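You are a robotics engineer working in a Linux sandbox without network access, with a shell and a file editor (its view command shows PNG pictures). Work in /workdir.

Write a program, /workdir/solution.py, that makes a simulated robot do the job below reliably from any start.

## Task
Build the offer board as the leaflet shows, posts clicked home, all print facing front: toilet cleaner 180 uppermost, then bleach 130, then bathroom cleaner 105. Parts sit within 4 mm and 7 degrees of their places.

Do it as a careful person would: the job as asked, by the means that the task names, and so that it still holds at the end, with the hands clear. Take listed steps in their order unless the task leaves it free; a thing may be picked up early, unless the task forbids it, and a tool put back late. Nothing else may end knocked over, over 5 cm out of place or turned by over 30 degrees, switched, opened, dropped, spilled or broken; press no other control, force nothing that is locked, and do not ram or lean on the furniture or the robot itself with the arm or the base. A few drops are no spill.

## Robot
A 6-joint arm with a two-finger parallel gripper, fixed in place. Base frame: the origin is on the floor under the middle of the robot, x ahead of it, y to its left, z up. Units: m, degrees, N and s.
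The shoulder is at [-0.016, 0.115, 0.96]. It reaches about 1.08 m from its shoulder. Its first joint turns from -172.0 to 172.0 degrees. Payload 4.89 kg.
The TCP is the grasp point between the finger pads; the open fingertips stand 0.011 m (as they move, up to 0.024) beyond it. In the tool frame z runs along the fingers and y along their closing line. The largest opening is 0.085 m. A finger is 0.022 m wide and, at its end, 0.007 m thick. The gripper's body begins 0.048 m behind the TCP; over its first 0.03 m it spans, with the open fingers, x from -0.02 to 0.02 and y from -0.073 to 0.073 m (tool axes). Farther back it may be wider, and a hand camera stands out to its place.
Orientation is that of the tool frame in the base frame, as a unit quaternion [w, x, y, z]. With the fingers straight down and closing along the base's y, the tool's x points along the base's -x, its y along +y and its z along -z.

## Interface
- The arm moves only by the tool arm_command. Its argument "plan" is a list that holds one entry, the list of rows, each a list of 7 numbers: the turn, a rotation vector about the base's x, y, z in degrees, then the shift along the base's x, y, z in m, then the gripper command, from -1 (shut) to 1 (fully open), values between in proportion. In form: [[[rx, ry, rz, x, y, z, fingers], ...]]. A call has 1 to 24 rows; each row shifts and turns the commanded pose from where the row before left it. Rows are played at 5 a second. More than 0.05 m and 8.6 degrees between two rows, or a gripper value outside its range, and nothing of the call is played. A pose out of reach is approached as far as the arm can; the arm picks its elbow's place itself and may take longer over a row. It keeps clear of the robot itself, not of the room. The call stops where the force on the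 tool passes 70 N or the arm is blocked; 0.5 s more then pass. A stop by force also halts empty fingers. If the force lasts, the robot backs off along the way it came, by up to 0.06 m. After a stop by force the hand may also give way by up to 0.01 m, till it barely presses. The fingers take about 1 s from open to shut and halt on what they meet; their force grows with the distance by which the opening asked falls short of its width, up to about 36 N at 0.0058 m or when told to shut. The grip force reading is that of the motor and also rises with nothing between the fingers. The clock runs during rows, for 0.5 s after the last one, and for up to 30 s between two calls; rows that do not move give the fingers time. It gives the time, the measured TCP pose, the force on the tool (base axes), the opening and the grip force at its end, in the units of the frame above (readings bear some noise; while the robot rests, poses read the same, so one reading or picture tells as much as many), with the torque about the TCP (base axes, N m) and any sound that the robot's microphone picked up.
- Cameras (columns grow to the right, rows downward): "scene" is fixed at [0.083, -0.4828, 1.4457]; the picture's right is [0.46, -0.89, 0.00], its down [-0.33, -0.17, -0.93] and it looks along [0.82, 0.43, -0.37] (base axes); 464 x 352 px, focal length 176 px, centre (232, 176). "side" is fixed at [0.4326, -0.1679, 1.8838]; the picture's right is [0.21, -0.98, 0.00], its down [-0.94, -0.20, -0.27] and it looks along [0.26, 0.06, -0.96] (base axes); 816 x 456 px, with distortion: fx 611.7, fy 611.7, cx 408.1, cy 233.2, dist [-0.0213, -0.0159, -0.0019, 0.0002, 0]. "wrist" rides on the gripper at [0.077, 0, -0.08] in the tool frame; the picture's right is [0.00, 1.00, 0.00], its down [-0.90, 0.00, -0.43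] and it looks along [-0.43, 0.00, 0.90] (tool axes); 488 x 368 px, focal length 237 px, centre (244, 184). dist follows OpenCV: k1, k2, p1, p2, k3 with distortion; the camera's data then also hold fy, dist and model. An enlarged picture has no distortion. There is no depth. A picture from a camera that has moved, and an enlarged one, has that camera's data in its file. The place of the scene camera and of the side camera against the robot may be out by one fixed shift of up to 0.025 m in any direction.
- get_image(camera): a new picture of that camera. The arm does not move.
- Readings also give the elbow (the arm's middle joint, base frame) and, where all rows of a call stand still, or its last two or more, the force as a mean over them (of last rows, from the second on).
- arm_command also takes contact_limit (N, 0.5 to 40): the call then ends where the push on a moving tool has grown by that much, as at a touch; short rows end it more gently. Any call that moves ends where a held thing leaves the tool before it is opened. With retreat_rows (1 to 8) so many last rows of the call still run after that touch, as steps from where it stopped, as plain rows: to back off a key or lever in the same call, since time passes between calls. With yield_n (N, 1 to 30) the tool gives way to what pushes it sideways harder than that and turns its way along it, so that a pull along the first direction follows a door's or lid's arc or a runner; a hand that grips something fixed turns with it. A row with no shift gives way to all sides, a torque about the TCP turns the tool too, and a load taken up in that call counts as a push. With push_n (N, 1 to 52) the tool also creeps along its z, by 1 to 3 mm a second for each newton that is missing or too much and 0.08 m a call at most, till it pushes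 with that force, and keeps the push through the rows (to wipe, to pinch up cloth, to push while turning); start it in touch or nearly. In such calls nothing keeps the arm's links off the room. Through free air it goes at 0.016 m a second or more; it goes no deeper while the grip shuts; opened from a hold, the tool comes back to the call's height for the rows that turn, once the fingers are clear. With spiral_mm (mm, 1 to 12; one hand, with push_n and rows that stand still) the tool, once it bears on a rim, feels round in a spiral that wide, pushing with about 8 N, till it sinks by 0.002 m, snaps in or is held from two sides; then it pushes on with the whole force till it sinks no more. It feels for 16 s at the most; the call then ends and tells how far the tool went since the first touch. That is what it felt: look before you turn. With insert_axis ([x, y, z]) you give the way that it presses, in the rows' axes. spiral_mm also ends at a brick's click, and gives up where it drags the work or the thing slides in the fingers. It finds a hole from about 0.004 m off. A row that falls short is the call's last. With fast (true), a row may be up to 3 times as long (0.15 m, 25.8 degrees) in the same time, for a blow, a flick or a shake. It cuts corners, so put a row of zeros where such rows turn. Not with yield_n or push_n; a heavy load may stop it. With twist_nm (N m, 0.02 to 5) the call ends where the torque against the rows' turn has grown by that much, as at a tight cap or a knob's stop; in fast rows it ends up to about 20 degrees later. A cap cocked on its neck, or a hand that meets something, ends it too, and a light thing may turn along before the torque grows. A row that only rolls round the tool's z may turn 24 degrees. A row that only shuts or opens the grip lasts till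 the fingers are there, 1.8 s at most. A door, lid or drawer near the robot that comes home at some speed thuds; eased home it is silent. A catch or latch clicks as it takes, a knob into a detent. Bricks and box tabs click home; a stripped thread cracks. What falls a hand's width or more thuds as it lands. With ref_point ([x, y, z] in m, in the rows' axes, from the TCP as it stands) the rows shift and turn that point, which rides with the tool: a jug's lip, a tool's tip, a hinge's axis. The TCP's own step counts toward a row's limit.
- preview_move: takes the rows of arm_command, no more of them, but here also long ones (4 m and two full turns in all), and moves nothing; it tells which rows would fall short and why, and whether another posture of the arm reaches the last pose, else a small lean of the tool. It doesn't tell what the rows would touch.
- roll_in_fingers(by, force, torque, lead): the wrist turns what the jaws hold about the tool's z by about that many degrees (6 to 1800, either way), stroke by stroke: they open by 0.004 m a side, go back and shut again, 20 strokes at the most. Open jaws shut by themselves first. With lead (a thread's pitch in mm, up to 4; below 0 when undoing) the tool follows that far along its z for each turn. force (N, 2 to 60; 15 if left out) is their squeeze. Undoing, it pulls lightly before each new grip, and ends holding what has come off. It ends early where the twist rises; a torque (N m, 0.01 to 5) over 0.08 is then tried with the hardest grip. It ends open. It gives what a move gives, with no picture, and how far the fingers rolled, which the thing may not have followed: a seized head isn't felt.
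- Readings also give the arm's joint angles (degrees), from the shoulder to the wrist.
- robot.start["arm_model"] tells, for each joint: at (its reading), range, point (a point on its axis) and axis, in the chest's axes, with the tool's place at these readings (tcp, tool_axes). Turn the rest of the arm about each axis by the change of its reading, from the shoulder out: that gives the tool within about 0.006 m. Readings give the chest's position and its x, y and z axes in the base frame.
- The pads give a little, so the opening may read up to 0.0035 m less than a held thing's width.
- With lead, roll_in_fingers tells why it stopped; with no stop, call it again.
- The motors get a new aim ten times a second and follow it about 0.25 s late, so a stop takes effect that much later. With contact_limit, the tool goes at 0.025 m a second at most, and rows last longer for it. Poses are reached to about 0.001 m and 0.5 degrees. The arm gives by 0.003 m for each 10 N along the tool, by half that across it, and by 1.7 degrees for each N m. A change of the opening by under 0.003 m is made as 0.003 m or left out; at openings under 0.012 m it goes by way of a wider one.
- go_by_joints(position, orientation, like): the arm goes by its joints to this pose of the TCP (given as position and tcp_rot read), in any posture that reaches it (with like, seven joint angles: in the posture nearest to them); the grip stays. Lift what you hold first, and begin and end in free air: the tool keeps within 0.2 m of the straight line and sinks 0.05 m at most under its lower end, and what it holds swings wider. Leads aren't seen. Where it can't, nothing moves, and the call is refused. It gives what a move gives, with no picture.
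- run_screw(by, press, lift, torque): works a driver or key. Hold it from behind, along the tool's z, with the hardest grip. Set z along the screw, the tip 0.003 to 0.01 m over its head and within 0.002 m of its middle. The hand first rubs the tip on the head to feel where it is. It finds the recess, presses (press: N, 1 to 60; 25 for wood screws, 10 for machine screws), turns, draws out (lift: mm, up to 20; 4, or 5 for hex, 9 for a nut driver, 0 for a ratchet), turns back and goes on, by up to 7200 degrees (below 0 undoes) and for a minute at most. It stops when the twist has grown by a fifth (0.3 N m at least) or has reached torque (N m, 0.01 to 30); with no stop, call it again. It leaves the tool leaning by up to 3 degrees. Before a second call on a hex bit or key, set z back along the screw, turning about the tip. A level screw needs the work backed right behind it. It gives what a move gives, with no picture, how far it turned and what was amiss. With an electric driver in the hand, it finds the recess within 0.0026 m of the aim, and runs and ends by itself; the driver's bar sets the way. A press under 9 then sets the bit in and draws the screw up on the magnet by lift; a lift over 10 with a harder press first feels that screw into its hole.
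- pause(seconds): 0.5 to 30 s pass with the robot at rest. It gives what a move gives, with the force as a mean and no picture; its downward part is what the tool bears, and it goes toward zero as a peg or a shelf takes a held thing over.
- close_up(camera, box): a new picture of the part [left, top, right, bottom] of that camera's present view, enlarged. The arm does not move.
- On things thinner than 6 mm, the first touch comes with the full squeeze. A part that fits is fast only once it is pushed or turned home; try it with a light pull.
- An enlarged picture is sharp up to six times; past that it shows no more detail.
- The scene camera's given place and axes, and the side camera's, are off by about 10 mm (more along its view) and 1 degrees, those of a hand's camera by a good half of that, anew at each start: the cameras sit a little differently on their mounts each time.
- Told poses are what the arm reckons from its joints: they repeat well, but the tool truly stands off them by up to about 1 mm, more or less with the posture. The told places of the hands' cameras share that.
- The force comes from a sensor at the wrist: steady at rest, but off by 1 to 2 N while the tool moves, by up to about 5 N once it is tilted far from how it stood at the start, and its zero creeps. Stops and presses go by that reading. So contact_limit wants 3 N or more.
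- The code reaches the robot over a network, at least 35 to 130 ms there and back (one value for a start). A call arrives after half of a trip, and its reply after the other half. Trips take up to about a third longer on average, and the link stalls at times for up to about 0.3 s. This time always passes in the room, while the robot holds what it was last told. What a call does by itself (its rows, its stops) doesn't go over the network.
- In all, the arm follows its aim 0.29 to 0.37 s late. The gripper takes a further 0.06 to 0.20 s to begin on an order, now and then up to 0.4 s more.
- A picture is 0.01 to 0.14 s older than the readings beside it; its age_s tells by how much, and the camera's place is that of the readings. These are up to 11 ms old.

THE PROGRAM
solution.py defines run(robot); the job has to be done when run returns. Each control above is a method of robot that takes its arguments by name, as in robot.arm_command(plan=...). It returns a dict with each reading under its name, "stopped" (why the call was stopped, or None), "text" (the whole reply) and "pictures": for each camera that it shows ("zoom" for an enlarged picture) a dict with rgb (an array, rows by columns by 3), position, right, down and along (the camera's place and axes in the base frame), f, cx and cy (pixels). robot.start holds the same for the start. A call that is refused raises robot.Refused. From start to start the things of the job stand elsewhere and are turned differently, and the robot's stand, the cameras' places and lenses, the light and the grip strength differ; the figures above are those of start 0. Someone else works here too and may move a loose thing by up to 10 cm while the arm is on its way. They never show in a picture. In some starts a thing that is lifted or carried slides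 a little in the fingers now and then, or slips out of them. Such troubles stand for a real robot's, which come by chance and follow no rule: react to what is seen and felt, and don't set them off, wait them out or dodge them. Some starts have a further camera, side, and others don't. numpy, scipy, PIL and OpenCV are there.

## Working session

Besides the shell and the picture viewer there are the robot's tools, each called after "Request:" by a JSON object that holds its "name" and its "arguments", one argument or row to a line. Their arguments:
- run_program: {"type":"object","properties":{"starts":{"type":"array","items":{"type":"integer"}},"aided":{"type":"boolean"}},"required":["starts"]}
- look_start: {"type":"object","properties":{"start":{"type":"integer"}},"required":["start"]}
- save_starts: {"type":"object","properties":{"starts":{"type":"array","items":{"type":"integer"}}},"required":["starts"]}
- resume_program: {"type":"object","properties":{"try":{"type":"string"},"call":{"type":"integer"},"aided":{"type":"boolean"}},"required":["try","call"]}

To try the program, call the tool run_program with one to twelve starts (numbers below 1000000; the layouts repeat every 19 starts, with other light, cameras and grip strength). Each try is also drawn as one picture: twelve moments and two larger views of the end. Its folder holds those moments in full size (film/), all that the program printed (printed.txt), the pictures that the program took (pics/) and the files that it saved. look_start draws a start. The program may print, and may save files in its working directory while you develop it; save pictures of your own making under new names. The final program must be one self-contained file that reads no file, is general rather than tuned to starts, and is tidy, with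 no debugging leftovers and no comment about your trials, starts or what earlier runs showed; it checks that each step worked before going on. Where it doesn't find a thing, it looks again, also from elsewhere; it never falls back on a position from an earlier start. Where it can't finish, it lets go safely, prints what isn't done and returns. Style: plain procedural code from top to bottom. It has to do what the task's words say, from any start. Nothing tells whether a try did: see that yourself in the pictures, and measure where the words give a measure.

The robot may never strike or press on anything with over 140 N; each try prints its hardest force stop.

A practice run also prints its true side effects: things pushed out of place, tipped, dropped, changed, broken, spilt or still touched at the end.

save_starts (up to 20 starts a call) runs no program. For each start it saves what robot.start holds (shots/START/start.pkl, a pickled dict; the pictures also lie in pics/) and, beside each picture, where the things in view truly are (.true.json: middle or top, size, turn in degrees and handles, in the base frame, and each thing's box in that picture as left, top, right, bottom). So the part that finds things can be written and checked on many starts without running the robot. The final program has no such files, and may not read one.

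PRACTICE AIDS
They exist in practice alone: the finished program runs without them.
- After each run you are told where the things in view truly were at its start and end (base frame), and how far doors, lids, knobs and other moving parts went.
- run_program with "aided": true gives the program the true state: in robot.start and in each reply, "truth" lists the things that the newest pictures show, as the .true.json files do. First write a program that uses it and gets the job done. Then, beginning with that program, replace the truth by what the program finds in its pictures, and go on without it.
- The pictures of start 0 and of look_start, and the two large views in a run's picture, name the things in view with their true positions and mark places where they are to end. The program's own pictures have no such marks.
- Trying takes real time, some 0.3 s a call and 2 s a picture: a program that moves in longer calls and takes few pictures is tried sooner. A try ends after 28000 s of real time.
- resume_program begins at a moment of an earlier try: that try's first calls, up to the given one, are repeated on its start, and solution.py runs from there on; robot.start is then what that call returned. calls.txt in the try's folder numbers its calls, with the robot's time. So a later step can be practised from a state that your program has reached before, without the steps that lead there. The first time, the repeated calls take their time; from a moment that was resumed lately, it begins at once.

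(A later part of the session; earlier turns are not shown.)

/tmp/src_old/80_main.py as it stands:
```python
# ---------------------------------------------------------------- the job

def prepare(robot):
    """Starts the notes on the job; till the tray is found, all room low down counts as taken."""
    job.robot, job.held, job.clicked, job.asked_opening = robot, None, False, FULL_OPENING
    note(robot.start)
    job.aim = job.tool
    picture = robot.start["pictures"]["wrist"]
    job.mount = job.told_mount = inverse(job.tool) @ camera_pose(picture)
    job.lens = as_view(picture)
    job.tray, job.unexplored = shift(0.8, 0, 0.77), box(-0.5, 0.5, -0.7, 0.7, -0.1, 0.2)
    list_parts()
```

```bash
cd /workdir && cat src/55_survey.py src/60_grip.py
```

```text
# ---------------------------------------------------------------- surveying the table

# Views of the tray: the x and y of the point looked at, the heading, the slope and the distance.
SWEEP = [(-0.06, 0.29, 0, 10, 0.46), (-0.08, 0.29, 0, 36, 0.42), (-0.08, 0, 0, 36, 0.42), (-0.06, 0, 0, 10, 0.46),
         (-0.06, -0.29, 0, 10, 0.46), (-0.08, -0.27, 0, 36, 0.42)]
CROSS_SWEEP = [(-0.04, -0.4, -70, 25, 0.42), (0, -0.15, -80, 20, 0.45), (0.04, 0.1, -80, 20, 0.45),
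               (0.04, -0.1, 80, 20, 0.45), (0, 0.15, 80, 20, 0.45), (-0.04, 0.4, 70, 25, 0.42),
               (-0.1, 0.42, 0, 20, 0.4), (-0.12, 0, 0, 20, 0.4), (-0.1, -0.42, 0, 20, 0.4)]
AROUND_BASE = [(0, 85, 15, 0.37), (0.111, 85, 12, 0.22), (-0.111, 0, 20, 0.22), (-0.111, -85, 12, 0.22),
               (0.111, -85, 12, 0.22), (0, -85, 15, 0.37)]
TRAY_SHAPE = shape(joined(TRAY, SHAPES["base"].boxes), box_edges(TRAY[:2]), SHAPES["base"].edges)


def fit_tray(view):
    """The best fit of the tray to the largest patch of wood in a view, or None."""
    red, blue, _ = colour_logs(view)
    warm = (red - blue > np.median(red - blue) + 0.3).astype(np.uint8)
    warm = cv2.morphologyEx(cv2.morphologyEx(warm, cv2.MORPH_CLOSE, np.ones((5, 5))), cv2.MORPH_OPEN, np.ones((9, 9)))
    count, labels, stats, _ = cv2.connectedComponentsWithStats(warm)
    if count < 2:
        return None
    wood = labels == 1 + stats[1:, cv2.CC_STAT_AREA].argmax()
    job.cast = np.array([np.median(red[wood]), np.median(blue[wood])]) - WOOD
    seeds = []
    for level in np.arange(0.62, 0.92, 0.03):
        patch = on_level(view, np.argwhere(wood)[:, ::-1], level)[:, :2]
        (x, y), _, heading = cv2.minAreaRect(patch.astype(np.float32))
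        seeds.append(shift(x, y, level) @ turn(z=(heading + 45) % 90 - 45) @ shift(0.04, 0, -TRAY_TOP))
    first = best_fit(TRAY_SHAPE, seeds, [view], (20, 25, 20, 0.5, 0.5, 3))
    return best_fit(TRAY_SHAPE, [first.pose @ shift(y=y) for y in np.arange(-7, 8) * 0.03], [view], (10, 20, 10, 0.5, 0.5, 1))


def levelled(pose):
    return shift(*pose[:3, 3]) @ turn(z=np.degrees(np.arctan2(-pose[0, 1], pose[1, 1])))


def find_tray():
    """Looks for the tray from high above: ahead first, then to the sides and farther out."""
    for pan, out in ((0, 0.42), (30, 0.42), (-30, 0.42), (0, 0.55)):
        travel(turn(z=pan) @ shift(out, 0, 1.25) @ turn(y=-15) @ DOWNWARD)
        fit = fit_tray(snap())
        if fit and fit.support > 0.42:
            trace("tray", fit.pose, fit.support)
            job.tray = levelled(fit.pose)
            return
    raise Setback("the tray is not in sight")


def go_to_view(target, yaw, slope, span):
    """Takes the camera to a view of the target, a steeper or farther one if need be. False if there is none."""
    job.asked_opening = FULL_OPENING
    hand, things = carried_boxes(), obstacles()
    for far, tilt, offset in product((span, span + 0.1), (slope, 0.6 * slope), (min(slope, 20), 8, -6)):
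        tool = viewpoint(target, yaw, tilt, far, offset)
        if clearance([tool], hand, things) > 0.025 and route(job.aim, tool, hand, things):
            travel(tool)
            return True
    return False


def sweep(stations, of_base=None):
    """Wide views of the tray and its surroundings. Enlarged ones of the base are added to of_base."""
    wide = []
    for x, y, yaw, slope, span in stations:
        if go_to_view(apply(job.tray, (x, y, 0)), yaw, slope, span):
            wide.append(snap(corners(placed(job.tray, box(-0.27, 0.16, y - 0.2, y + 0.2, -0.03, 0.02)))))
            if y < 0 and slope > 30:
                wide.append(snap(corners(placed(job.tray, TRAY[1:2])), 0.04))
            if of_base is not None:
                of_base.append(snap(points_of(job.base, job.tray), 0.02))
    return wide


def measure_base(views):
    """Looks at the base from all round, which also tells how the camera sits on the hand."""
    job.base.pose = best_fit(job.base.shape, [job.tray], views, (6, 6, 6, 0.5, 0.5, 1)).pose
    for y, yaw, slope, span in AROUND_BASE:
        target = apply(job.base.pose, (0, y, 0))
        if go_to_view(target, yaw, slope, span):
            views.append(snap(target, 0.06) if y else snap(points_of(job.base, job.base.pose), 0.015))
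    job.base.pose, support = calibrate(job.base.pose, views)
    trace("base", job.base.pose, inverse(job.told_mount) @ job.mount, support, len(views))
    if support < 0.45:
        raise Setback("the base does not show clearly")
    job.base.home = True


def survey():
    """Finds the tray, the base and the parts. Till then, the room that they may take up is avoided."""
    job.tray, job.unexplored = shift(0.8, 0, 0.77), box(-0.5, 0.5, -0.7, 0.7, -0.1, 0.2)
    find_tray()
    job.unexplored = joined(box(-0.26, 0.15, -0.55, 0.55, 0, 0.06), box(0.03, 0.09, -0.35, -0.2, 0, 0.21))
    of_base = []
    wide = sweep(SWEEP, of_base)
    job.tray = levelled(best_fit(TRAY_SHAPE, [job.tray], wide, (10, 10, 10, 0.5, 0.5, 1)).pose)
    measure_base(of_base)
    job.tray = levelled(fit_shape(TRAY_SHAPE, shift(z=job.base.pose[2, 3] - job.tray[2, 3]) @ job.tray, wide,
                                  (5, 5, 0.3, 0.1, 0.1, 0.5)).pose)
    look_over(wide, job.tray[:3, 3], 1.0)
    for part in job.parts:
        if part.parent and part.pose is None:
            locate(part)
    job.unexplored = joined()


# ---------------------------------------------------------------- keeping track of the parts

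def expected_poses(part):
    known = [] if part.pose is None else [part.pose]
    fitted = [goal_of(part)] if part.parent and part.parent.home and part is job.wanted else []
    return known + free_holders(part) + fitted


def in_plain_sight(part, view):
    points = apply(part.pose, inner_points(part.shape))
    screens = joined(solids(part), placed(view.tool, hand_boxes(view.opening)[:-2]))
    return np.mean(in_picture(view, project(view, points)[0], 10) & ~hidden(eye_of(view), points, screens)) > 0.6


def look_over(views, near, reach):
    """Checks on the loose parts that the views show and looks for the missing ones."""
    kinds = ["post", "star", "tile", "panel", "header", "cap"]
    for part in sorted((p for p in job.parts if not p.home), key=lambda p: (p is not job.wanted, kinds.index(p.kind))):
        if part.pose is not None and sum(in_plain_sight(part, view) for view in views) < 2:
            continue
        pose = find(part, views, near, reach, expected_poses(part), 0.38)
        if pose is not None:
            in_holder = any(distance(pose, seat) < 0.003 and angle(pose, seat) < 8 for seat in free_holders(part))
            part.pose, part.sure = pose, in_holder and (not part.digit or print_field(part, pose, views) is not None)
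        elif part.pose is not None:
            lose(part, part.pose)
        trace("seen", part)


def examine(spot, radius, heading=0.0):
    """Views of a spot from three sides that the board does not block, the first along the heading."""
    views, board = [], part_boxes(job.base, *[part for part in job.parts if not part.home])
    span = max(0.22, 1.9 * radius)
    for yaw, slope in ((0, 33), (70, 30), (-70, 30), (35, 33), (-35, 33), (110, 25), (-110, 25), (0, 5)):
        yaw = (heading + yaw + 180) % 360 - 180
        eye = (viewpoint(spot, yaw, slope, span) @ job.mount)[:3, 3]
        if len(views) < 3 and not hidden(eye, spot[None], board)[0] and go_to_view(spot, yaw, slope, span):
            views.append(snap(corners(placed(shift(*spot), box(-radius, radius, -radius, radius, 0, 0))), 0.01))
    return views


def inspect(part):
    """Measures a part from close by; it counts as lost if it does not show there."""
    middle, front = middle_of(part, part.pose), part.pose[:3, 0]
    heading = np.degrees(np.arctan2(front[1], front[0])) if part.kind in PRINT_FIELDS and abs(front[2]) < 0.7 else 0.0
    views = examine(middle, part.shape.size / 2 + 0.01, heading)
    pose = find(part, views, middle, 0.02 + part.shape.size / 4, [part.pose], 1.0) if views else None
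    keep("inspect", part, views)
    if pose is None:
        lose(part, part.pose)
    else:
        part.pose, part.sure = pose, True
    trace("inspected", part)


def locate(part):
    """Finds where a part is: where it was last seen, else round that spot, else all over the table."""
    if part.pose is not None:
        inspect(part)
    for stations in (None, SWEEP, CROSS_SWEEP):
        if part.sure or stations is None and part.last_seen is None:
            continue
        if stations is None:
            near, reach = np.r_[part.last_seen[:2], level_at(part.last_seen) + 0.01], 0.2
            views = examine(near, 0.17)
        else:
            near, reach, views = job.tray[:3, 3], 1.0, sweep(stations)
        keep("search", part, views)
        look_over(views, near, reach)
        for _ in range(3):
            if part.pose is not None and not part.sure:
                inspect(part)
                if not part.sure:
                    job.refuted.append(part.last_seen)
                    part.pose = find(part, views, near, reach, [], 1.0)
    job.refuted = []
    if not part.sure:
        raise Setback("it is nowhere to be seen")


# ---------------------------------------------------------------- choosing a grip and a place

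X, Y, Z = np.eye(3)
STANDOFF, HOVER, LIFT = 0.06, 0.03, 0.035

# Where the pads can pinch each kind of part: the point, the closing line, the width and a cost.
GRIP_SITES = {
    "post": [((0, 0, z), axis, width, cost + extra) for z, cost in ((0.19, 0), (0.15, 0.1), (0.11, 0.2), (0.07, 1))
             for axis, width, extra in ((Y, 0.024, 0), (X, 0.016, 0.2))],
    "panel": [((0, side * y, 0.032), X, 0.004, cost) for y, cost in ((0.018, 0), (0.03, 0.3)) for side in (1, -1)]
    + [((-0.0265, y, 0.005), Z, 0.01, 2 + 10 * y) for y in (0.025, 0.05, 0.0)],
    "tile": [((0, 0, z), X, 0.004, cost) for z, cost in ((0.03, 0), (0.034, 0.3), (0.015, 2))]
    + [((0, 0, z), Y, 0.026, cost) for z, cost in ((0.03, 2), (0.022, 2.1), (0.01, 2.5))] + [((0, 0, 0.02), Z, 0.04, 3)],
    "header": [((0, y, 0.027), X, 0.004, 0) for y in (0.034, -0.034)]
    + [((0, 0, z), Y, 0.032, 1) for z in (0.0495, 0.055)] + [((0, y, 0.02), Z, 0.04, 3) for y in (0.034, -0.034)],
    "cap": [((0, 0, z) + along * np.cross(Z, axis), axis, width, cost + extra + 60 * abs(along))
            for axis, width, cost in ((Y, 0.032, 0), (X, 0.024, 0.1)) for z, extra in ((0.011, 0), (0.017, 0.8))
            for along in (0, 0.008, -0.008)] + [((0, 0, 0.008), Z, 0.016, 2)],
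    "star": [((0, 0, 0.054), X, 0.004, 0)] + [((0, 0, 0.044), apply(turn(x=a), Y), 0.058, 1) for a in (15, -15)]
    + [((0, 0, 0.044), apply(turn(x=a), Y), 0.058, 2) for a in (45, -45)],
}
LEANS = sorted({*range(-30, 31, 5), *range(-180, 180, 15)})
# The ways in which a part may be laid down between two grips.
LAYS = {"post": [turn(y=90)], "panel": [turn()], "header": [turn(y=83)], "tile": [turn(y=90)],
        "cap": [turn(), turn(y=90), turn(x=90)], "star": [turn(y=90)]}


@cache
def all_grips(kind):
    """The ways to hold a kind of part, cheapest first. Each has the tool's pose in the part's axes."""
    grips = []
    for (point, axis, width, cost), side, lean in product(GRIP_SITES[kind], (1, -1), LEANS):
        straight = X if axis[2] > 0.99 else np.cross(axis, X) if abs(axis[0]) < 0.5 else -Z
        frame = shift(*point)
        frame[:3, :3] = np.c_[np.cross(side * axis, straight), side * axis, straight]
        tool = frame @ turn(y=lean) @ shift(z=0.007 - fingertip(width))
        if gap(placed(tool, hand_boxes(width + 0.005)), SHAPES[kind].boxes) > 0.0015:
            foot = apply(inverse(tool @ job.mount), np.zeros(3))
            unseen = not -0.7 < foot[1] / max(foot[2], 0.01) < 0.3
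            grips.append(SimpleNamespace(tool=tool, point=np.array(point), width=width,
                                         cost=cost + min(abs(lean), 90) / 60 + 0.5 * unseen))
    return sorted(grips, key=lambda grip: grip.cost)


def off_the_floor(part, grip):
    """The grip raised till its shut pads clear the floor; None if they would then miss the part."""
    pads = corners(placed(part.pose @ grip.tool, hand_boxes(grip.width)[:2])).reshape(-1, 3)
    rise = max((level_at(pads) + 0.0006 - pads[:, 2]).max(), 0)
    point = apply(part.pose, grip.point)
    if pads[:, 2].reshape(2, -1).min(1).max() + rise > point[2] - 0.0008 and rise > 0:
        return None
    overhang = np.linalg.norm((middle_of(part, part.pose) - point)[:2])
    return SimpleNamespace(tool=inverse(part.pose) @ shift(z=rise) @ part.pose @ grip.tool, width=grip.width,
                           cost=grip.cost + 50 * rise + 10 * overhang)


def crowding(tools, opening, things):
    """A cost for how near the robot comes to things at these tool poses; infinite if it can't go."""
    hand = hand_boxes(opening)
    fingers = joined(*[placed(tool, hand[:6]) for tool in tools])
    closest = gap(fingers, things)
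    if closest < 0.0003:
        return np.inf
    body = clearance(tools, hand[6:], things)
    if body < 0.003:
        return np.inf
    beside = gap(placed(shift(z=0.005), fingers), things)
    return 100 * max(0.012 - body, 0) + 200 * max(0.004 - beside, 0) + 300 * max(0.002 - closest, 0)


def picking_cost(part, grip, things):
    """The cost of taking the part with the grip, and the best opening for it."""
    tool = part.pose @ grip.tool
    if tool[2, 2] > 0.05 or joints_for(shift(z=LIFT + 0.015) @ tool) is None:
        return np.inf, 0.0
    way = [tool @ shift(z=-back) for back in (0.0, 0.02, 0.04, STANDOFF)]
    options = []
    for play_room, cost in ((0.012, 0), (0.008, 0.1), (0.005, 0.4), (0.003, 1)):
        opening = min(grip.width + 2 * play_room, FULL_OPENING)
        if gap(placed(grip.tool, hand_boxes(opening)), part.shape.boxes) > 0.002:
            options.append((cost + crowding(way, opening, things), opening))
            if options[-1][0] < 0.2:
                break
    return min(options, default=(np.inf, 0.0))


def new_place(parent, seat, entry, cost, final=False):
    """A seat in the parent's axes, or else in the base frame."""
    return SimpleNamespace(parent=parent, seat=seat, entry=entry, cost=cost, final=final)


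def pose_of(place):
    return place.parent.pose @ place.seat if place.parent else place.seat


def seats_of(part):
    """Posts and caps have no front, so they go in either way round."""
    return [part.seat, part.seat @ turn(z=180)] if part.kind in ("post", "cap") else [part.seat]


def final_places(part):
    return [new_place(part.parent, seat, part.entry, 0, True) for seat in seats_of(part)]


def open_places(part):
    """Free places on the tray in front of the base, the roomiest for each way of lying there."""
    things, places = joined(placed(job.tray, TRAY[1:]), part_boxes(part)), []
    spots = np.array([(x, y, 0) for x in (-0.16, -0.13, -0.1) for y in np.arange(-0.12, 0.38, 0.025)])
    for lay, yaw in product(LAYS[part.kind], range(0, 360, 45)):
        rotation = (job.tray @ turn(z=yaw) @ lay)[:3, :3]
        options = []
        for pose in laid_down(part.shape, with_middles(part.shape, rotation, apply(job.tray, spots))):
            room = gap(placed(pose, part.shape.boxes), things, 0.06)
            reach = apply(inverse(job.tray), points_of(part, pose))
            if room > 0.01 and reach[:, 0].min() > -0.195 and reach[:, 1].max() < 0.4 and reach[:, 2].min() < TRAY_TOP + 0.002:
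                cost = 2 + 3 * (lay[2, 2] < 0.5) + 30 * (0.06 - room) + abs(reach[:, 1].mean())
                options.append(new_place(None, pose, 0.0, cost))
        places += sorted(options, key=lambda place: place.cost)[:2]
    return places


def edge_places(panel):
    """Places at the table's front edge where a panel, held by its ledge, tips onto its foot when let go."""
    things, places = joined(placed(job.tray, TRAY[1:]), part_boxes(panel)), []
    for (x, z, cost), y in product(((-0.181, TRAY_TOP, 3), (-0.218, TABLE_TOP, 6)), np.arange(-0.45, 0.46, 0.05)):
        upright = job.tray @ shift(x, y, z)
        tilted = upright @ shift(x=0.002) @ turn(y=27) @ shift(x=-0.002)
        room = min(gap(placed(pose, panel.shape.boxes), things) for pose in (upright, tilted))
        if room > 0.008 and (z == TABLE_TOP or abs(y) < 0.33):
            places.append(new_place(None, tilted, 0.0, cost + 50 * (0.03 - room) + abs(y - 0.25)))
    return places


def halfway_places(part):
    """Places where the part can be left for a new grip: holders, its seat turned round, the tray."""
    held = [new_place(None, seat @ turn(z=yaw), HOLDER_DEPTHS[part.kind], yaw / 360 + distance(seat, job.tool))
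            for seat in free_holders(part) for yaw in (0, 180)]
    if part.kind in ("header", "star") and part is job.wanted:
        held.append(new_place(part.parent, part.seat @ turn(z=180), part.entry, 1.5))
    if part.kind == "panel":
        held += edge_places(part)
    return [place for place in held if part.pose is None or job.held
            or distance(pose_of(place), part.pose) > 0.01] + open_places(part)


def release_opening(grip):
    return grip.width + (0.003 if grip.width < 0.005 else 0.005)


def placing_cost(place, grip, things):
    """The cost of lowering a part to the place with this grip, and of leaving it there."""
    tool, rise = pose_of(place) @ grip.tool, place.entry + HOVER
    if tool[2, 2] > 0.05:
        return np.inf
    way = [shift(z=z) @ tool for z in np.linspace(0, rise, 2 + int(rise / 0.04))] + [drawn_back(tool, STANDOFF)]
    camera_at_the_back = 0.3 * max(tool[0, 0], 0)
    return place.cost + camera_at_the_back + crowding(way, release_opening(grip), things)


def best_move(part, places, things, whim=0.0):
    """The cheapest way to take the part to one of the places, or None. Whim varies the choice."""
    best, places = None, sorted(places, key=lambda place: place.cost)
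    for grip in all_grips(part.kind) if places else []:
        if best and grip.cost + places[0].cost >= best.cost:
            break
        grip = off_the_floor(part, grip) if (part.pose @ grip.tool)[2, 2] < 0.05 else None
        if grip is None:
            continue
        picking, opening = picking_cost(part, grip, things)
        picking += grip.cost + whim * job.random.random()
        for place in places:
            bound = best.cost if best else np.inf
            cost = picking + placing_cost(place, grip, things) if picking + place.cost < bound else np.inf
            if cost < bound:
                best = SimpleNamespace(grip=grip, opening=opening, place=place, cost=cost)
    return best
```

```bash
cd /workdir && cat src/70_handle.py src/75_figures.py src/80_main.py
```

```text
# ---------------------------------------------------------------- taking and fitting one part

# Sideways offsets (mm) that are tried in turn when a part does not go in.
SEARCH = [(0, 0), (1.3, 0), (-1.3, 0), (0, 1.5), (0, -1.5), (1.3, 1.5), (-1.3, -1.5), (1.3, -1.5), (-1.3, 1.5)]
FROM_ABOVE = [turn()] + [turn(x=lean, z=0) @ turn(z=yaw) for lean in (0, -15, -30) for yaw in (90, -90)]
FROM_THE_FRONT = [turn(y=-pitch) for pitch in (45, 40, 50, 55)]


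def confirm_before_grip(part):
    """Corrects the part's pose by a look from just over it; it must not have been moved."""
    view = snap(points_of(part, part.pose), 0.025)
    inks = [unexplained(part, view)]
    fit = rated_fit(part, part.pose, [view], inks, (2, 2, 0.5, 0.3, 0.3, 1.5))
    other = rated_fit(part, part.pose, [view], inks, (12, 12, 0.5, 0.3, 0.3, 4))
    trace("before grip", fit.support, fit.contrast, fit.score, inverse(part.pose) @ fit.pose, "other", other.score, inverse(part.pose) @ other.pose)
    keep("before", part, [view])
    moved = distance(other.pose, fit.pose) > 0.003 and other.score > 1.25 * fit.score + 1
    if not fit.good or moved or distance(fit.pose, part.pose) > 0.005:
        raise Setback("it is no longer where it was")
    part.pose = resting(part, fit.pose)


def pick(part, move):
    """Takes the part and lifts it."""
    grip, job.move, job.asked_opening = move.grip, move, move.opening
    travel(part.pose @ grip.tool @ shift(z=-STANDOFF))
    confirm_before_grip(part)
    tool = part.pose @ grip.tool
    feel_to(tool @ inverse(job.tool) @ job.aim, 6)
    set_fingers(0.0)
    trace("gripped", job.opening, job.force, inverse(tool) @ job.tool)
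    if not max(grip.width - 0.004, 0.002) < job.opening < grip.width + 0.003:
        set_fingers(move.opening)
        raise Setback("the fingers did not close on it as expected")
    job.in_hand = shift(*(inverse(job.tool) @ tool)[:3, 3] * (1, 0, 1)) @ inverse(grip.tool)
    job.held, part.clicked = part, False
    get_clear(LIFT)


def measure_in_hand(view):
    """Finds how the held part sits in the fingers; it may have slid down and turned."""
    part, pose, things = job.held, view.tool @ job.in_hand, solids()
    pivot = view.tool @ shift(z=fingertip(job.opening) - 0.007)
    firm = fit_shape(part.shape, pose, [view], (0.6, 0.6, 0.8, 0.4, 0.7, 0.4), things, pivot)
    seeds = [shift(z=-sunk) @ pivot @ turn(y=swung) @ inverse(pivot) @ pose
             for sunk, swung in product(np.arange(0, 0.025, 0.003), (0, 4, -4))]
    fits = [fit_shape(part.shape, seed, [view], (1.3, 0.6, 1.5, 0.4, 1.8, 0.4), things, pivot) for seed in seeds]
    slid = max(fits, key=lambda fit: fit.support * min(fit.weight / max(firm.weight, 1), 1) ** 0.5)
    best = slid if slid.support > firm.support + 0.1 else firm
    trace("in hand", firm.support, firm.evidence, inverse(pose) @ firm.pose, "SLID" if best is slid else "", slid.support, slid.evidence, inverse(pose) @ slid.pose)
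    keep("hand", part, [view])
    if best.support < 0.3:
        raise Setback("it does not show in the fingers as expected")
    job.in_hand = inverse(view.tool) @ best.pose


def measure_parent(parent, view):
    """Corrects the pose of what the held part goes into."""
    blockers = joined(solids(parent), placed(view.tool @ job.in_hand, job.held.shape.boxes))
    fit = fit_shape(parent.shape, parent.pose, [view], (1, 1, 0.3, 0.15, 0.15, 0.3), blockers)
    trace("parent", fit.support, fit.evidence, inverse(parent.pose) @ fit.pose)
    if fit.support > 0.4:
        move_part(parent, fit.pose)


def settle(pose):
    """Brings the held part to the pose, from a little above, again till its foot is right."""
    target = pose @ inverse(job.in_hand)
    if angle(job.tool, target) > 0.45:
        aim = target @ inverse(job.tool) @ job.aim
    else:
        aim = shift(*(pose - job.tool @ job.in_hand)[:3, 3]) @ job.aim
    for _ in range(4):
        above = shift(z=0.005) @ aim
        if not play(line(job.aim, above, 0.005) + line(above, aim, 0.003), rest=2, contact_limit=5):
            return
        miss = (pose - job.tool @ job.in_hand)[:3, 3]
        trace("settle", miss * 1000, turn_between(job.tool, target))
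        if np.linalg.norm(miss[:2]) < 0.0005:
            return
        aim = shift(*0.8 * miss) @ aim


def height_over(goal):
    return (job.tool @ job.in_hand)[2, 3] - goal[2, 3]


def press(force, free, till_click=False):
    """Pushes down in short steps, giving way sideways. True at that force, False if the hand sinks instead."""
    start = job.tool[2, 3]
    for _ in range(18):
        load = job.force - free
        if load[2] > force or (till_click and job.clicked):
            return True
        if start - job.tool[2, 3] > 0.004:
            break
        aside = np.clip(0.00012 * load[:2] * (np.abs(load[:2]) > 2), -0.001, 0.001)
        play([shift(*aside, -0.002) @ job.aim], rest=2)
        trace("press", (job.tool[2, 3] - start) * 1000, job.force - free)
    return False


def ease_off():
    """Takes the push off without lifting the hand."""
    play(line(job.aim, shift(z=max(job.tool[2, 3] - job.aim[2, 3], 0)) @ job.aim, 0.004), rest=2)


def lower(goal, near_enough):
    """Lowers the held part till it bears. True if it got near enough to the goal's height."""
    free = job.force
    for _ in range(6):
        play(line(job.aim, shift(z=-height_over(goal) - 0.004) @ job.aim, 0.004), contact_limit=4)
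        stopped_at = height_over(goal)
        trace("down", inverse(goal) @ job.tool @ job.in_hand, job.force - free)
        bears = press(2.5 if stopped_at < near_enough else 8, free)
        if height_over(goal) < (near_enough if bears else -0.002) or height_over(goal) > stopped_at - 0.001:
            break
    ease_off()
    return height_over(goal) < near_enough


def let_go(lean_forward=False):
    """Opens the fingers a little and draws them back, tipping a figure forward first if asked."""
    part, job.held = job.held, None
    part.pose, part.sure = job.tool @ job.in_hand, False
    set_fingers(release_opening(job.move.grip))
    if lean_forward:
        play(line(job.aim, shift(*-0.004 * job.base.pose[:3, 0]) @ job.aim, 0.001), rest=1)
        part.pose = part.pose @ turn(y=-5)
    feel_to(drawn_back(job.aim, STANDOFF), 8)


def held_view(place):
    mouth = apply(pose_of(place), place.entry * UP)
    return snap(np.r_[points_of(job.held, job.tool @ job.in_hand), [mouth]], 0.02)


def put(part, place):
    """Carries the held part over the place, lines it up, lowers it in and lets go."""
    travel(shift(z=place.entry + HOVER) @ pose_of(place) @ inverse(job.in_hand))
    view = held_view(place)
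    measure_in_hand(view)
    if place.parent:
        measure_parent(place.parent, view)
    goal, near_enough = pose_of(place), np.clip(place.entry / 2, 0.0035, 0.005)
    for aside in SEARCH if place.entry else SEARCH[:1]:
        settle(shift(*apply(turn(z=np.degrees(np.arctan2(goal[1, 0], goal[0, 0]))), (*np.array(aside) / 1000, place.entry + 0.004))) @ goal)
        if lower(goal, near_enough):
            break
        measure_in_hand(held_view(place))
        if height_over(goal) < near_enough or not place.entry and height_over(goal) < 0.01:
            break
    else:
        raise Setback("it does not go in")
    trace("seated", inverse(goal) @ job.tool @ job.in_hand)
    let_go(place.final and part.kind == "tile")


def touching(point, way, turns):
    """The roomiest tool pose, turned in one of these ways, at which the shut fingers touch the point."""
    tools = []
    for axes in (levelled(job.base.pose) @ one @ DOWNWARD for one in turns):
        pads = corners(placed(axes, hand_boxes(0)[:2])).reshape(-1, 3)
        foremost = pads[pads @ way > (pads @ way).max() - 0.0005].mean(0)
        tools.append(shift(*(point - foremost)) @ axes)
    return max(tools, key=lambda tool: min(clearance([tool, shift(*-HOVER * way) @ tool], hand_boxes(0)[4:], obstacles()), 0.012))


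def push_home(part):
    """Pushes a part down its guides with the shut fingers, a post till it clicks."""
    job.asked_opening, job.clicked = 0.0, False
    tool = touching(apply(part.pose, corners(part.shape.boxes)[..., 2].max() * UP), -UP, FROM_ABOVE)
    job.in_hand = inverse(tool) @ part.pose
    travel(shift(z=0.025) @ tool)
    play([], rest=2)
    free = job.force
    lower(goal_of(part), 0.003)
    if part.kind == "post":
        press(58, free, till_click=True)
        part.clicked = job.clicked or height_over(goal_of(part)) < 0.0005
    part.pose, part.sure = shift(z=(job.tool @ job.in_hand - part.pose)[2, 3]) @ part.pose, False
    trace("pushed", job.clicked, height_over(goal_of(part)) * 1000)
    play(line(job.aim, shift(z=0.04) @ job.tool, 0.008), rest=1)


def confirm_after_release(part):
    """Measures the part by a look from where the hand has drawn back to."""
    view = snap(points_of(part, part.pose), 0.015)
    lean = 3 if part.kind in ("tile", "star") else 0.5
    fit = rated_fit(part, part.pose, [view], [unexplained(part, view)], (0.7, 1.2, 1, 0.5, lean, 0.7), part.pose)
    trace("left", fit.support, fit.contrast, inverse(goal_of(part)) @ fit.pose)
    keep("left", part, [view])
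    if fit.good or fit.support > 0.6:
        part.pose, part.sure = fit.pose, True


def misfit(part):
    """How far the part is from its seat: sideways and upward (m), and turned (degrees)."""
    goal = min((part.parent.pose @ seat for seat in seats_of(part)), key=lambda goal: angle(goal, part.pose))
    off = part.pose[:3, 3] - goal[:3, 3]
    return np.linalg.norm(off[:2]), off[2], angle(goal, part.pose)


def is_seated(part):
    aside, high, turned = misfit(part)
    return aside < 0.003 and abs(high) < 0.0028 and turned < (12 if part.digit else 5) and (part.clicked or part.kind != "post")


def is_in_guides(part):
    aside, high, turned = misfit(part)
    return aside < 0.006 and high < part.entry - 0.003 and turned < 12


# ---------------------------------------------------------------- standing the figures upright
# A figure can lean by more than is allowed in its slot, and jolts to the board make it do so.
# So all are left leaning forward, where the fingers can reach them, and are tipped back at the end.

def fitted_figures():
    return [part for part in job.parts if part.digit and part.home]


def lean_of(figure):
    """How far the figure leans back, in degrees."""
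    return np.degrees(np.arcsin(figure.pose[:3, 2] @ job.base.pose[:3, 0]))


def measure_figures(figures):
    """Finds how the figures stand in their slots, by slanting views from both sides."""
    seats, views = [goal_of(figure) for figure in figures], [[] for _ in figures]
    for yaw in (40, -40):
        if go_to_view(np.mean([apply(seat, 0.02 * UP) for seat in seats], 0), yaw, 60, 0.25):
            for figure, seat, pictures in zip(figures, seats, views):
                pictures.append(snap(points_of(figure, seat)))
    for figure, seat, pictures in zip(figures, seats, views):
        fit = max((fit_shape(figure.shape, seat @ turn(y=lean), pictures, (0.7, 1, 0.7, 0.3, 2, 0.5), solids(figure), seat)
                   for lean in (-8, -4, 0, 4, 7)), key=lambda fit: fit.support)
        keep("figure", figure, pictures) if figure is figures[-1] else None
        if fit.support > 0.35:
            figure.pose = fit.pose
        else:
            lose(figure, figure.pose)
        trace("figure", fit.support, figure)


def tip_forward(figure):
    """Drags the top of a figure forward with the shut fingers."""
    job.asked_opening, forward = 0.0, -job.base.pose[:3, 0]
    tool = touching(apply(figure.pose, 0.04 * UP) + 0.003 * forward, -UP, FROM_ABOVE[1:])
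    travel(shift(z=0.025) @ tool)
    feel_to(shift(z=0.004) @ tool @ inverse(job.tool) @ job.aim, 5)
    play(line(job.aim, shift(z=-0.008) @ job.aim, 0.001), contact_limit=3)
    play(line(job.aim, shift(*0.04 * np.radians(lean_of(figure) + 4) * forward) @ job.aim, 0.001), rest=1)
    feel_to(shift(z=0.025) @ job.aim, 10)


def tip_back(figure, lean):
    """Pushes against the front of a figure with the shut fingers, slowly, till it leans back this far."""
    job.asked_opening, back = 0.0, job.base.pose[:3, 0]
    foot = levelled(goal_of(figure))
    tool = touching(apply(foot @ turn(y=lean), (-0.0028, 0, 0.032)), back, FROM_THE_FRONT)
    travel(shift(*-0.03 * back) @ tool)
    feel_to(shift(*-0.009 * back) @ tool, 5)
    play(line(job.aim, tool @ inverse(job.tool) @ shift(*(job.aim - job.tool)[:3, 3]) @ job.tool, 0.001), rest=2, contact_limit=4)
    trace("tipped", figure.name, lean, (job.tool - tool)[:3, 3] * 1000)
    feel_to(shift(*-0.03 * back) @ job.aim, 10)


def lean_row_forward(figures):
    """Makes sure that no figure of the top row leans back, before the next panel covers it."""
    for attempt in range(4):
        measure_figures(figures)
        leaning = [figure for figure in figures if figure.home and lean_of(figure) > 1.5]
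        if not leaning or attempt == 3:
            return
        for figure in leaning:
            tip_forward(figure)


def stand_figures_up():
    """Tips back the figures that lean forward, a little farther each time that they fall again."""
    measure_figures(fitted_figures())
    for lean in np.arange(2.5, 8, 1.0):
        leaning = [figure for figure in fitted_figures() if lean_of(figure) < -4]
        if not leaning:
            break
        for figure in leaning:
            tip_back(figure, lean)
        measure_figures(fitted_figures())


# ---------------------------------------------------------------- the job

ATTEMPTS = 12


def set_down(part):
    """Frees the hand of a part: at a halfway place if one serves, else on what is right below."""
    try:
        get_clear(0.01)
        grip = SimpleNamespace(tool=inverse(job.in_hand), width=job.move.grip.width)
        cost, place = min(((placing_cost(place, grip, obstacles()), place) for place in halfway_places(part)),
                          key=lambda option: option[0], default=(np.inf, None))
        if cost < np.inf:
            put(part, place)
    except Setback as setback:
        print(f"{part.name}: {setback}")
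    if job.held:
        play(line(job.aim, shift(z=job.tray[2, 3] + TRAY_TOP - job.aim[2, 3]) @ job.aim, 0.005), contact_limit=4)
        let_go()


def recover(part):
    """Brings the hand, empty, into free air after a setback."""
    job.aim, part.sure = job.tool, False
    try:
        if job.held:
            set_down(job.held)
        get_clear(0.0)
    except Setback as setback:
        print(f"{part.name}: {setback}")


def carry(part, move):
    trace("move", part, move.cost, move.grip.tool, "to", "final" if move.place.final else inverse(job.tray) @ pose_of(move.place))
    pick(part, move)
    put(part, move.place)


def swap_with_twin(part):
    """Lets an equal loose part stand in for this one, if there is any."""
    twins = [other for other in known_parts(part) if not other.home and other.parent
             and (other.kind, other.colour, other.digit) == (part.kind, part.colour, part.digit)]
    for twin in twins[:1]:
        part.pose, part.sure, twin.pose, twin.sure = twin.pose, twin.sure, part.pose, part.sure
    return bool(twins)


def advance(part, whim):
    """One step that brings a located part nearer to its seat."""
    if is_in_guides(part):
        push_home(part)
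        confirm_after_release(part)
        return
    things = obstacles(part)
    move = best_move(part, final_places(part), things, whim) or best_move(part, halfway_places(part), things, whim)
    if move is None:
        if not swap_with_twin(part):
            raise Setback("there is no way to take hold of it")
        return
    carry(part, move)
    if move.place.final:
        confirm_after_release(part)


def fit_part(part):
    """Brings one part to its seat, starting again after each setback. False if that fails."""
    job.wanted, setbacks = part, 0
    for _ in range(ATTEMPTS):
        trace("=====", part)
        try:
            if not part.sure:
                locate(part)
            if is_seated(part):
                goal = goal_of(part)
                part.pose, part.home = goal @ shift(y=(inverse(goal) @ part.pose)[1, 3] * (part.kind == "panel")), True
                return True
            advance(part, 0.5 * setbacks)
        except Setback as setback:
            print(f"{part.name}: {setback}")
            setbacks += 1
            if part.pose is None and str(setback) == "it is nowhere to be seen":
                return False
            recover(part)
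    return False


def clear_the_back():
    """Brings caps to the front that the finished board would put out of the hand's reach."""
    board = joined(*[placed(goal_of(p), p.shape.boxes) for p in job.parts if p.parent and p.kind != "cap"])
    for cap in [part for part in job.parts if part.kind == "cap"]:
        try:
            locate(cap)
            places = open_places(cap)
            later = best_move(cap, places, joined(obstacles(cap), board))
            now = best_move(cap, places, obstacles(cap))
            if now and (not later or later.cost > now.cost + 2):
                carry(cap, now)
        except Setback as setback:
            print(f"{cap.name}: {setback}")
            recover(cap)


def prepare(robot):
    job.robot, job.held, job.wanted, job.clicked, job.refuted = robot, None, None, False, []
    note(robot.start)
    job.aim, job.asked_opening = job.tool, FULL_OPENING
    picture = robot.start["pictures"]["wrist"]
    job.mount = job.told_mount = inverse(job.tool) @ camera_pose(picture)
    job.lens = as_view(picture)
    list_parts()


def build():
    for part in job.parts:
        if part.parent and not part.home:
            checkpoint()
            if not fit_part(part):
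                break
            row = [figure for figure in fitted_figures() if figure.parent is part.parent]
            if len(row) == len(SLOT_Y):
                lean_row_forward(row)
    checkpoint()
    stand_figures_up()
    go_to_view(apply(job.base.pose, (0, 0, 0.12)), 0, 55, 0.38)


def run(robot):
    prepare(robot)
    try:
        survey()
        clear_the_back()
        build()
    except (Setback, robot.Refused) as setback:
        print(f"Stopped: {setback}")
    missing = [part.name for part in job.parts if part.parent and not part.home]
    print("Not done: " + ", ".join(missing) if missing else "The offer board is built.")
```

```bash
cd /workdir && ls runs | tail -8 && ls runs/032* | head -30; for r in 030 031 032; do f=$(ls runs/${r}*/solution.py 2>/dev/null); [ -n "$f" ] && echo "== $f" && sed -n '/^RESUME=.028/,$p' $f; done; cat lg.sh; cat /tmp/tl.py; cat off.py
```

```text
028_start66
028_start67
028_start68
029_start60
030_start60
031_start60
032_start60
033_start60
calls.txt
film
film.png
k0507_figure.pkl
k0665_figure.pkl
log.txt
pics
printed.txt
solution.py
== runs/030_start60/solution.py
RESUME='028_start60/ck0439.pkl'
def true_lean(fig):
    c=middle_of(fig,goal_of(fig)); t=min([t for t in _truth['now'] if 'tile' in t['name']],key=lambda t:np.linalg.norm(c-t['centre']))
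    return f"{t['tilt']}@{(t['centre'][0]-c[0])*1000:.0f}"
def build():
    figs=fitted_figures(); back=job.base.pose[:3,0]
    for k,top in ((0,0.5),(1,1.5),(2,2.5),(3,0.5),(4,1.5),(6,2.5)):
        fig=figs[k]
        job.asked_opening=0.0
        foot=levelled(goal_of(fig))
        tool=touching(apply(foot,(-0.002,0,0.032)),back,[turn(y=-30)])
        travel(shift(*-0.02*back)@tool)
        feel_to(shift(*-0.004*back)@tool,5)
        out=[]
        def at(): return (job.tool-tool)[:3,3]@back*1000
        def step(d):
            play(line(job.aim,shift(*d/1000*back)@job.aim,0.00025),rest=1)
            snap(points_of(fig,fig.pose))
            out.append(f"{at():.1f}:{true_lean(fig)}")
        while at()<top-0.3 and len(out)<14: step(1.0)
        out.append(f"| aim {(job.aim-tool)[:3,3]@back*1000:.1f} {job.force.round(1)} {((job.tool-job.aim)[:3,3]*1000).round(1)}|")
        while at()>-2.5 and len(out)<24: step(-1.0)
        trace('push',fig.name,' '.join(out))
        feel_to(shift(*-0.02*back)@tool,10)
    measure_figures(figs)
== runs/031_start60/solution.py
RESUME='028_start60/ck0439.pkl'
def true_lean(fig):
    c=middle_of(fig,goal_of(fig)); t=min([t for t in _truth['now'] if 'tile' in t['name']],key=lambda t:np.linalg.norm(c-t['centre']))
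    return f"{t['tilt']}@{(t['centre'][0]-c[0])*1000:.0f}"
def creep_to(tool):
    for _ in range(6):
        miss=(tool-job.tool)[:3,3]
        if np.linalg.norm(miss[:2])<0.0005: break
        play(line(job.aim,shift(*0.75*miss)@job.aim,0.0004),rest=1)
    return ((job.tool-tool)[:3,3]*1000).round(1)
def build():
    figs=fitted_figures(); back=job.base.pose[:3,0]; left=job.base.pose[:3,1]
    for fig in figs:
        job.asked_opening=0.0
        tool=touching(apply(levelled(goal_of(fig)),(0.002,0,0.032)),back,[turn(y=-30)])
        travel(shift(*-0.02*back)@tool)
        feel_to(shift(*-0.002*back)@tool,5)
        creep_to(tool)
        feel_to(shift(*-0.02*back)@tool,10)
    measure_figures(figs)
    for k,fig in enumerate(figs):
        job.asked_opening=0.0
        side=1 if k%3<2 else -1
        way=apply(turn(z=0),back)
        tool=touching(apply(fig.pose,(0.0003,side*0.016,0.031)),way,[turn(z=20*side)@turn(y=-35)])
        travel(shift(*-0.022*back)@tool)
        feel_to(shift(*-0.006*back)@tool,5)
        out=[creep_to(shift(*-0.004*back)@tool),creep_to(tool)]
        snap(points_of(fig,fig.pose),0.02); out.append(true_lean(fig))
        play(line(job.aim,shift(*-side*0.005*left)@job.aim,0.0005),rest=1)
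        snap(points_of(fig,fig.pose),0.02); out+=[((job.tool-tool)[:3,3]*1000).round(1),true_lean(fig)]
        play(line(job.aim,shift(*-side*0.001*left-0.008*back)@job.aim,0.0005),rest=1)
        snap(points_of(fig,fig.pose),0.02); out+=[((job.tool-tool)[:3,3]*1000).round(1),true_lean(fig)]
        feel_to(shift(*-0.022*back)@tool,10)
        trace('drag',fig.name,*out)
    measure_figures(figs)
== runs/032_start60/solution.py
RESUME='028_start60/ck0439.pkl'
def true_lean(fig):
    c=middle_of(fig,goal_of(fig)); t=min([t for t in _truth['now'] if 'tile' in t['name']],key=lambda t:np.linalg.norm(c-t['centre']))
    return f"{t['tilt']}@{(t['centre'][0]-c[0])*1000:.0f}"
def creep_to(tool):
    for _ in range(6):
        miss=(tool-job.tool)[:3,3]
        if np.linalg.norm(miss[:2])<0.0005: break
        play(line(job.aim,shift(*0.75*miss)@job.aim,0.0004),rest=1)
    return ((job.tool-tool)[:3,3]*1000).round(1)
def build():
    figs=fitted_figures(); back=job.base.pose[:3,0]; left=job.base.pose[:3,1]
    for fig in figs:
        job.asked_opening=0.0
        tool=touching(apply(levelled(goal_of(fig)),(0.002,0,0.032)),back,[turn(y=-p) for p in (40,35,30,25)])
        travel(shift(*-0.03*back)@tool)
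        feel_to(shift(*-0.002*back)@tool,5)
        creep_to(tool)
        feel_to(shift(*-0.03*back)@tool,10)
    measure_figures(figs)
    for k,fig in enumerate(figs):
        job.asked_opening=0.0
        side=1 if k%3<2 else -1
        way=apply(turn(z=0),back)
        tool=touching(apply(fig.pose,(0.0003,side*0.016,0.024)),way,[turn(z=20*side)@turn(y=-p) for p in (40,35,30,25)])
        travel(shift(*-0.03*back)@tool)
        feel_to(shift(*-0.006*back)@tool,5)
        out=[creep_to(shift(*-0.004*back)@tool),creep_to(tool)]
        snap(points_of(fig,fig.pose),0.02); out.append(true_lean(fig))
        play(line(job.aim,shift(*-side*0.005*left)@job.aim,0.0005),rest=1)
        snap(points_of(fig,fig.pose),0.02); out+=[((job.tool-tool)[:3,3]*1000).round(1),true_lean(fig)]
        play(line(job.aim,shift(*-side*0.001*left-0.008*back)@job.aim,0.0005),rest=1)
        snap(points_of(fig,fig.pose),0.02); out+=[((job.tool-tool)[:3,3]*1000).round(1),true_lean(fig)]
        feel_to(shift(*-0.03*back)@tool,10)
        trace('drag',fig.name,*out)
    measure_figures(figs)
#!/bin/bash
# brief log: lg.sh RUNDIR [extra regex]
grep -E "!!!!!|=====|SLID|heard|STOPPED|LOST|arm_command${2:+|$2}" /workdir/runs/$1/log.txt | cut -c1-200
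import pickle,glob,sys,re
for run in sys.argv[1:]:
    T={int(l.split()[0]):float(l.split()[1]) for l in open(f'/workdir/runs/{run}/calls.txt') if l[0].isdigit()}
    hist={}
    for f in sorted(glob.glob(f'/workdir/runs/{run}/k*.pkl')):
        d=pickle.load(open(f,'rb')); n=int(re.search(r'k(\d+)_',f).group(1)); b=d['job']['base'].pose[:3,3]
        for t in d['truth']:
            if 'tile' in t['name'] and t['centre'][2]>0.79 and abs(t['centre'][0]-b[0]+0.02)<0.006 and t['centre'][2]<0.9:
                key=(round((t['centre'][2]-0.794)/0.05),round((b[1]-t['centre'][1])/0.034))
                h=hist.setdefault(key,[])
                v=int(t['tilt']*(1 if t['centre'][0]-b[0]>-0.0206 else -1))
                if len(h)<2 or h[-1][1]!=v or h[-2][1]!=v: h.append((int(T.get(n,0)),v))
                else: h[-1]=(int(T.get(n,0)),v)
    print(run)
    for k in sorted(hist): print('  ',k,' '.join(f'{a}s:{b}' for a,b in hist[k]))
import glob,pickle,time,sys,json
exec(''.join(open(f).read() for f in sorted(glob.glob('/workdir/src/[0-8]*.py'))))
np.set_printoptions(suppress=True,linewidth=170,precision=4)
def fmt(T): return f"{(T[:3,3]*1000).round(1)}{turn_between(np.eye(4),T).round(1)}"
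VERBOSE=[False]
def trace(*a):
    if VERBOSE[0]: print(*[fmt(x) if isinstance(x,np.ndarray) and x.shape==(4,4) else f'{x:.3g}' if isinstance(x,float) else (x.name+(' LOST' if x.pose is None else fmt(inverse(job.tray)@x.pose))) if isinstance(x,SimpleNamespace) else x for x in a])
def keep(*a): pass
def overlay(view,items,k=1,blockers=joined()):
    im=cv2.resize(view.rgb[:,:,::-1],None,fx=k,fy=k,interpolation=cv2.INTER_CUBIC)
    for model,T in items:
        pts,_,_=edge_points(model,T,view,blockers)
        for u in project(view,apply(T,pts))[0]: cv2.circle(im,tuple(map(int,((u+.5)*k-.5)*16)),14,(255,0,255),-1,cv2.LINE_AA,4)
    return im
def sheet(ims,cols,f='/workdir/view/a.png'):
    while len(ims)%cols: ims=ims+[ims[0]*0]
    cv2.imwrite(f,np.vstack([np.hstack(ims[i:i+cols]) for i in range(0,len(ims),cols)]))
def truth(s):
    out={}
    for f in glob.glob(f'/workdir/shots/{s%19}/pics/*.true.json'):
        for t in json.load(open(f))['things']: out[(t['name'],tuple(t['centre']))]=t
    return list(out.values())
def load(s):
    d=pickle.load(open(glob.glob(f'/workdir/runs/02[12]_start{s}/data.pkl')[0],'rb'))
    for v in d['wide']+d['views']: v.image=np.sqrt(v.rgb.astype(np.float32)*255)
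    vars(job).update(d['job']); job.held=job.wanted=None; job.refuted=[]; job.unexplored=joined(); list_parts(); job.base.pose=d['B']; job.base.home=True
    return d
def kept(pattern):
    d=pickle.load(open(sorted(glob.glob('/workdir/runs/'+pattern))[0],'rb')); vars(job).update(d['job'])
    for v in d['views']: v.image=np.sqrt(v.rgb.astype(np.float32)*255)
    for p in job.parts: p.shape=SHAPES[p.kind]
    return d['part'],d['views'],d['truth']
STARTS=[41,42,45,47,49,50,51,53,54,39,44,56]
```

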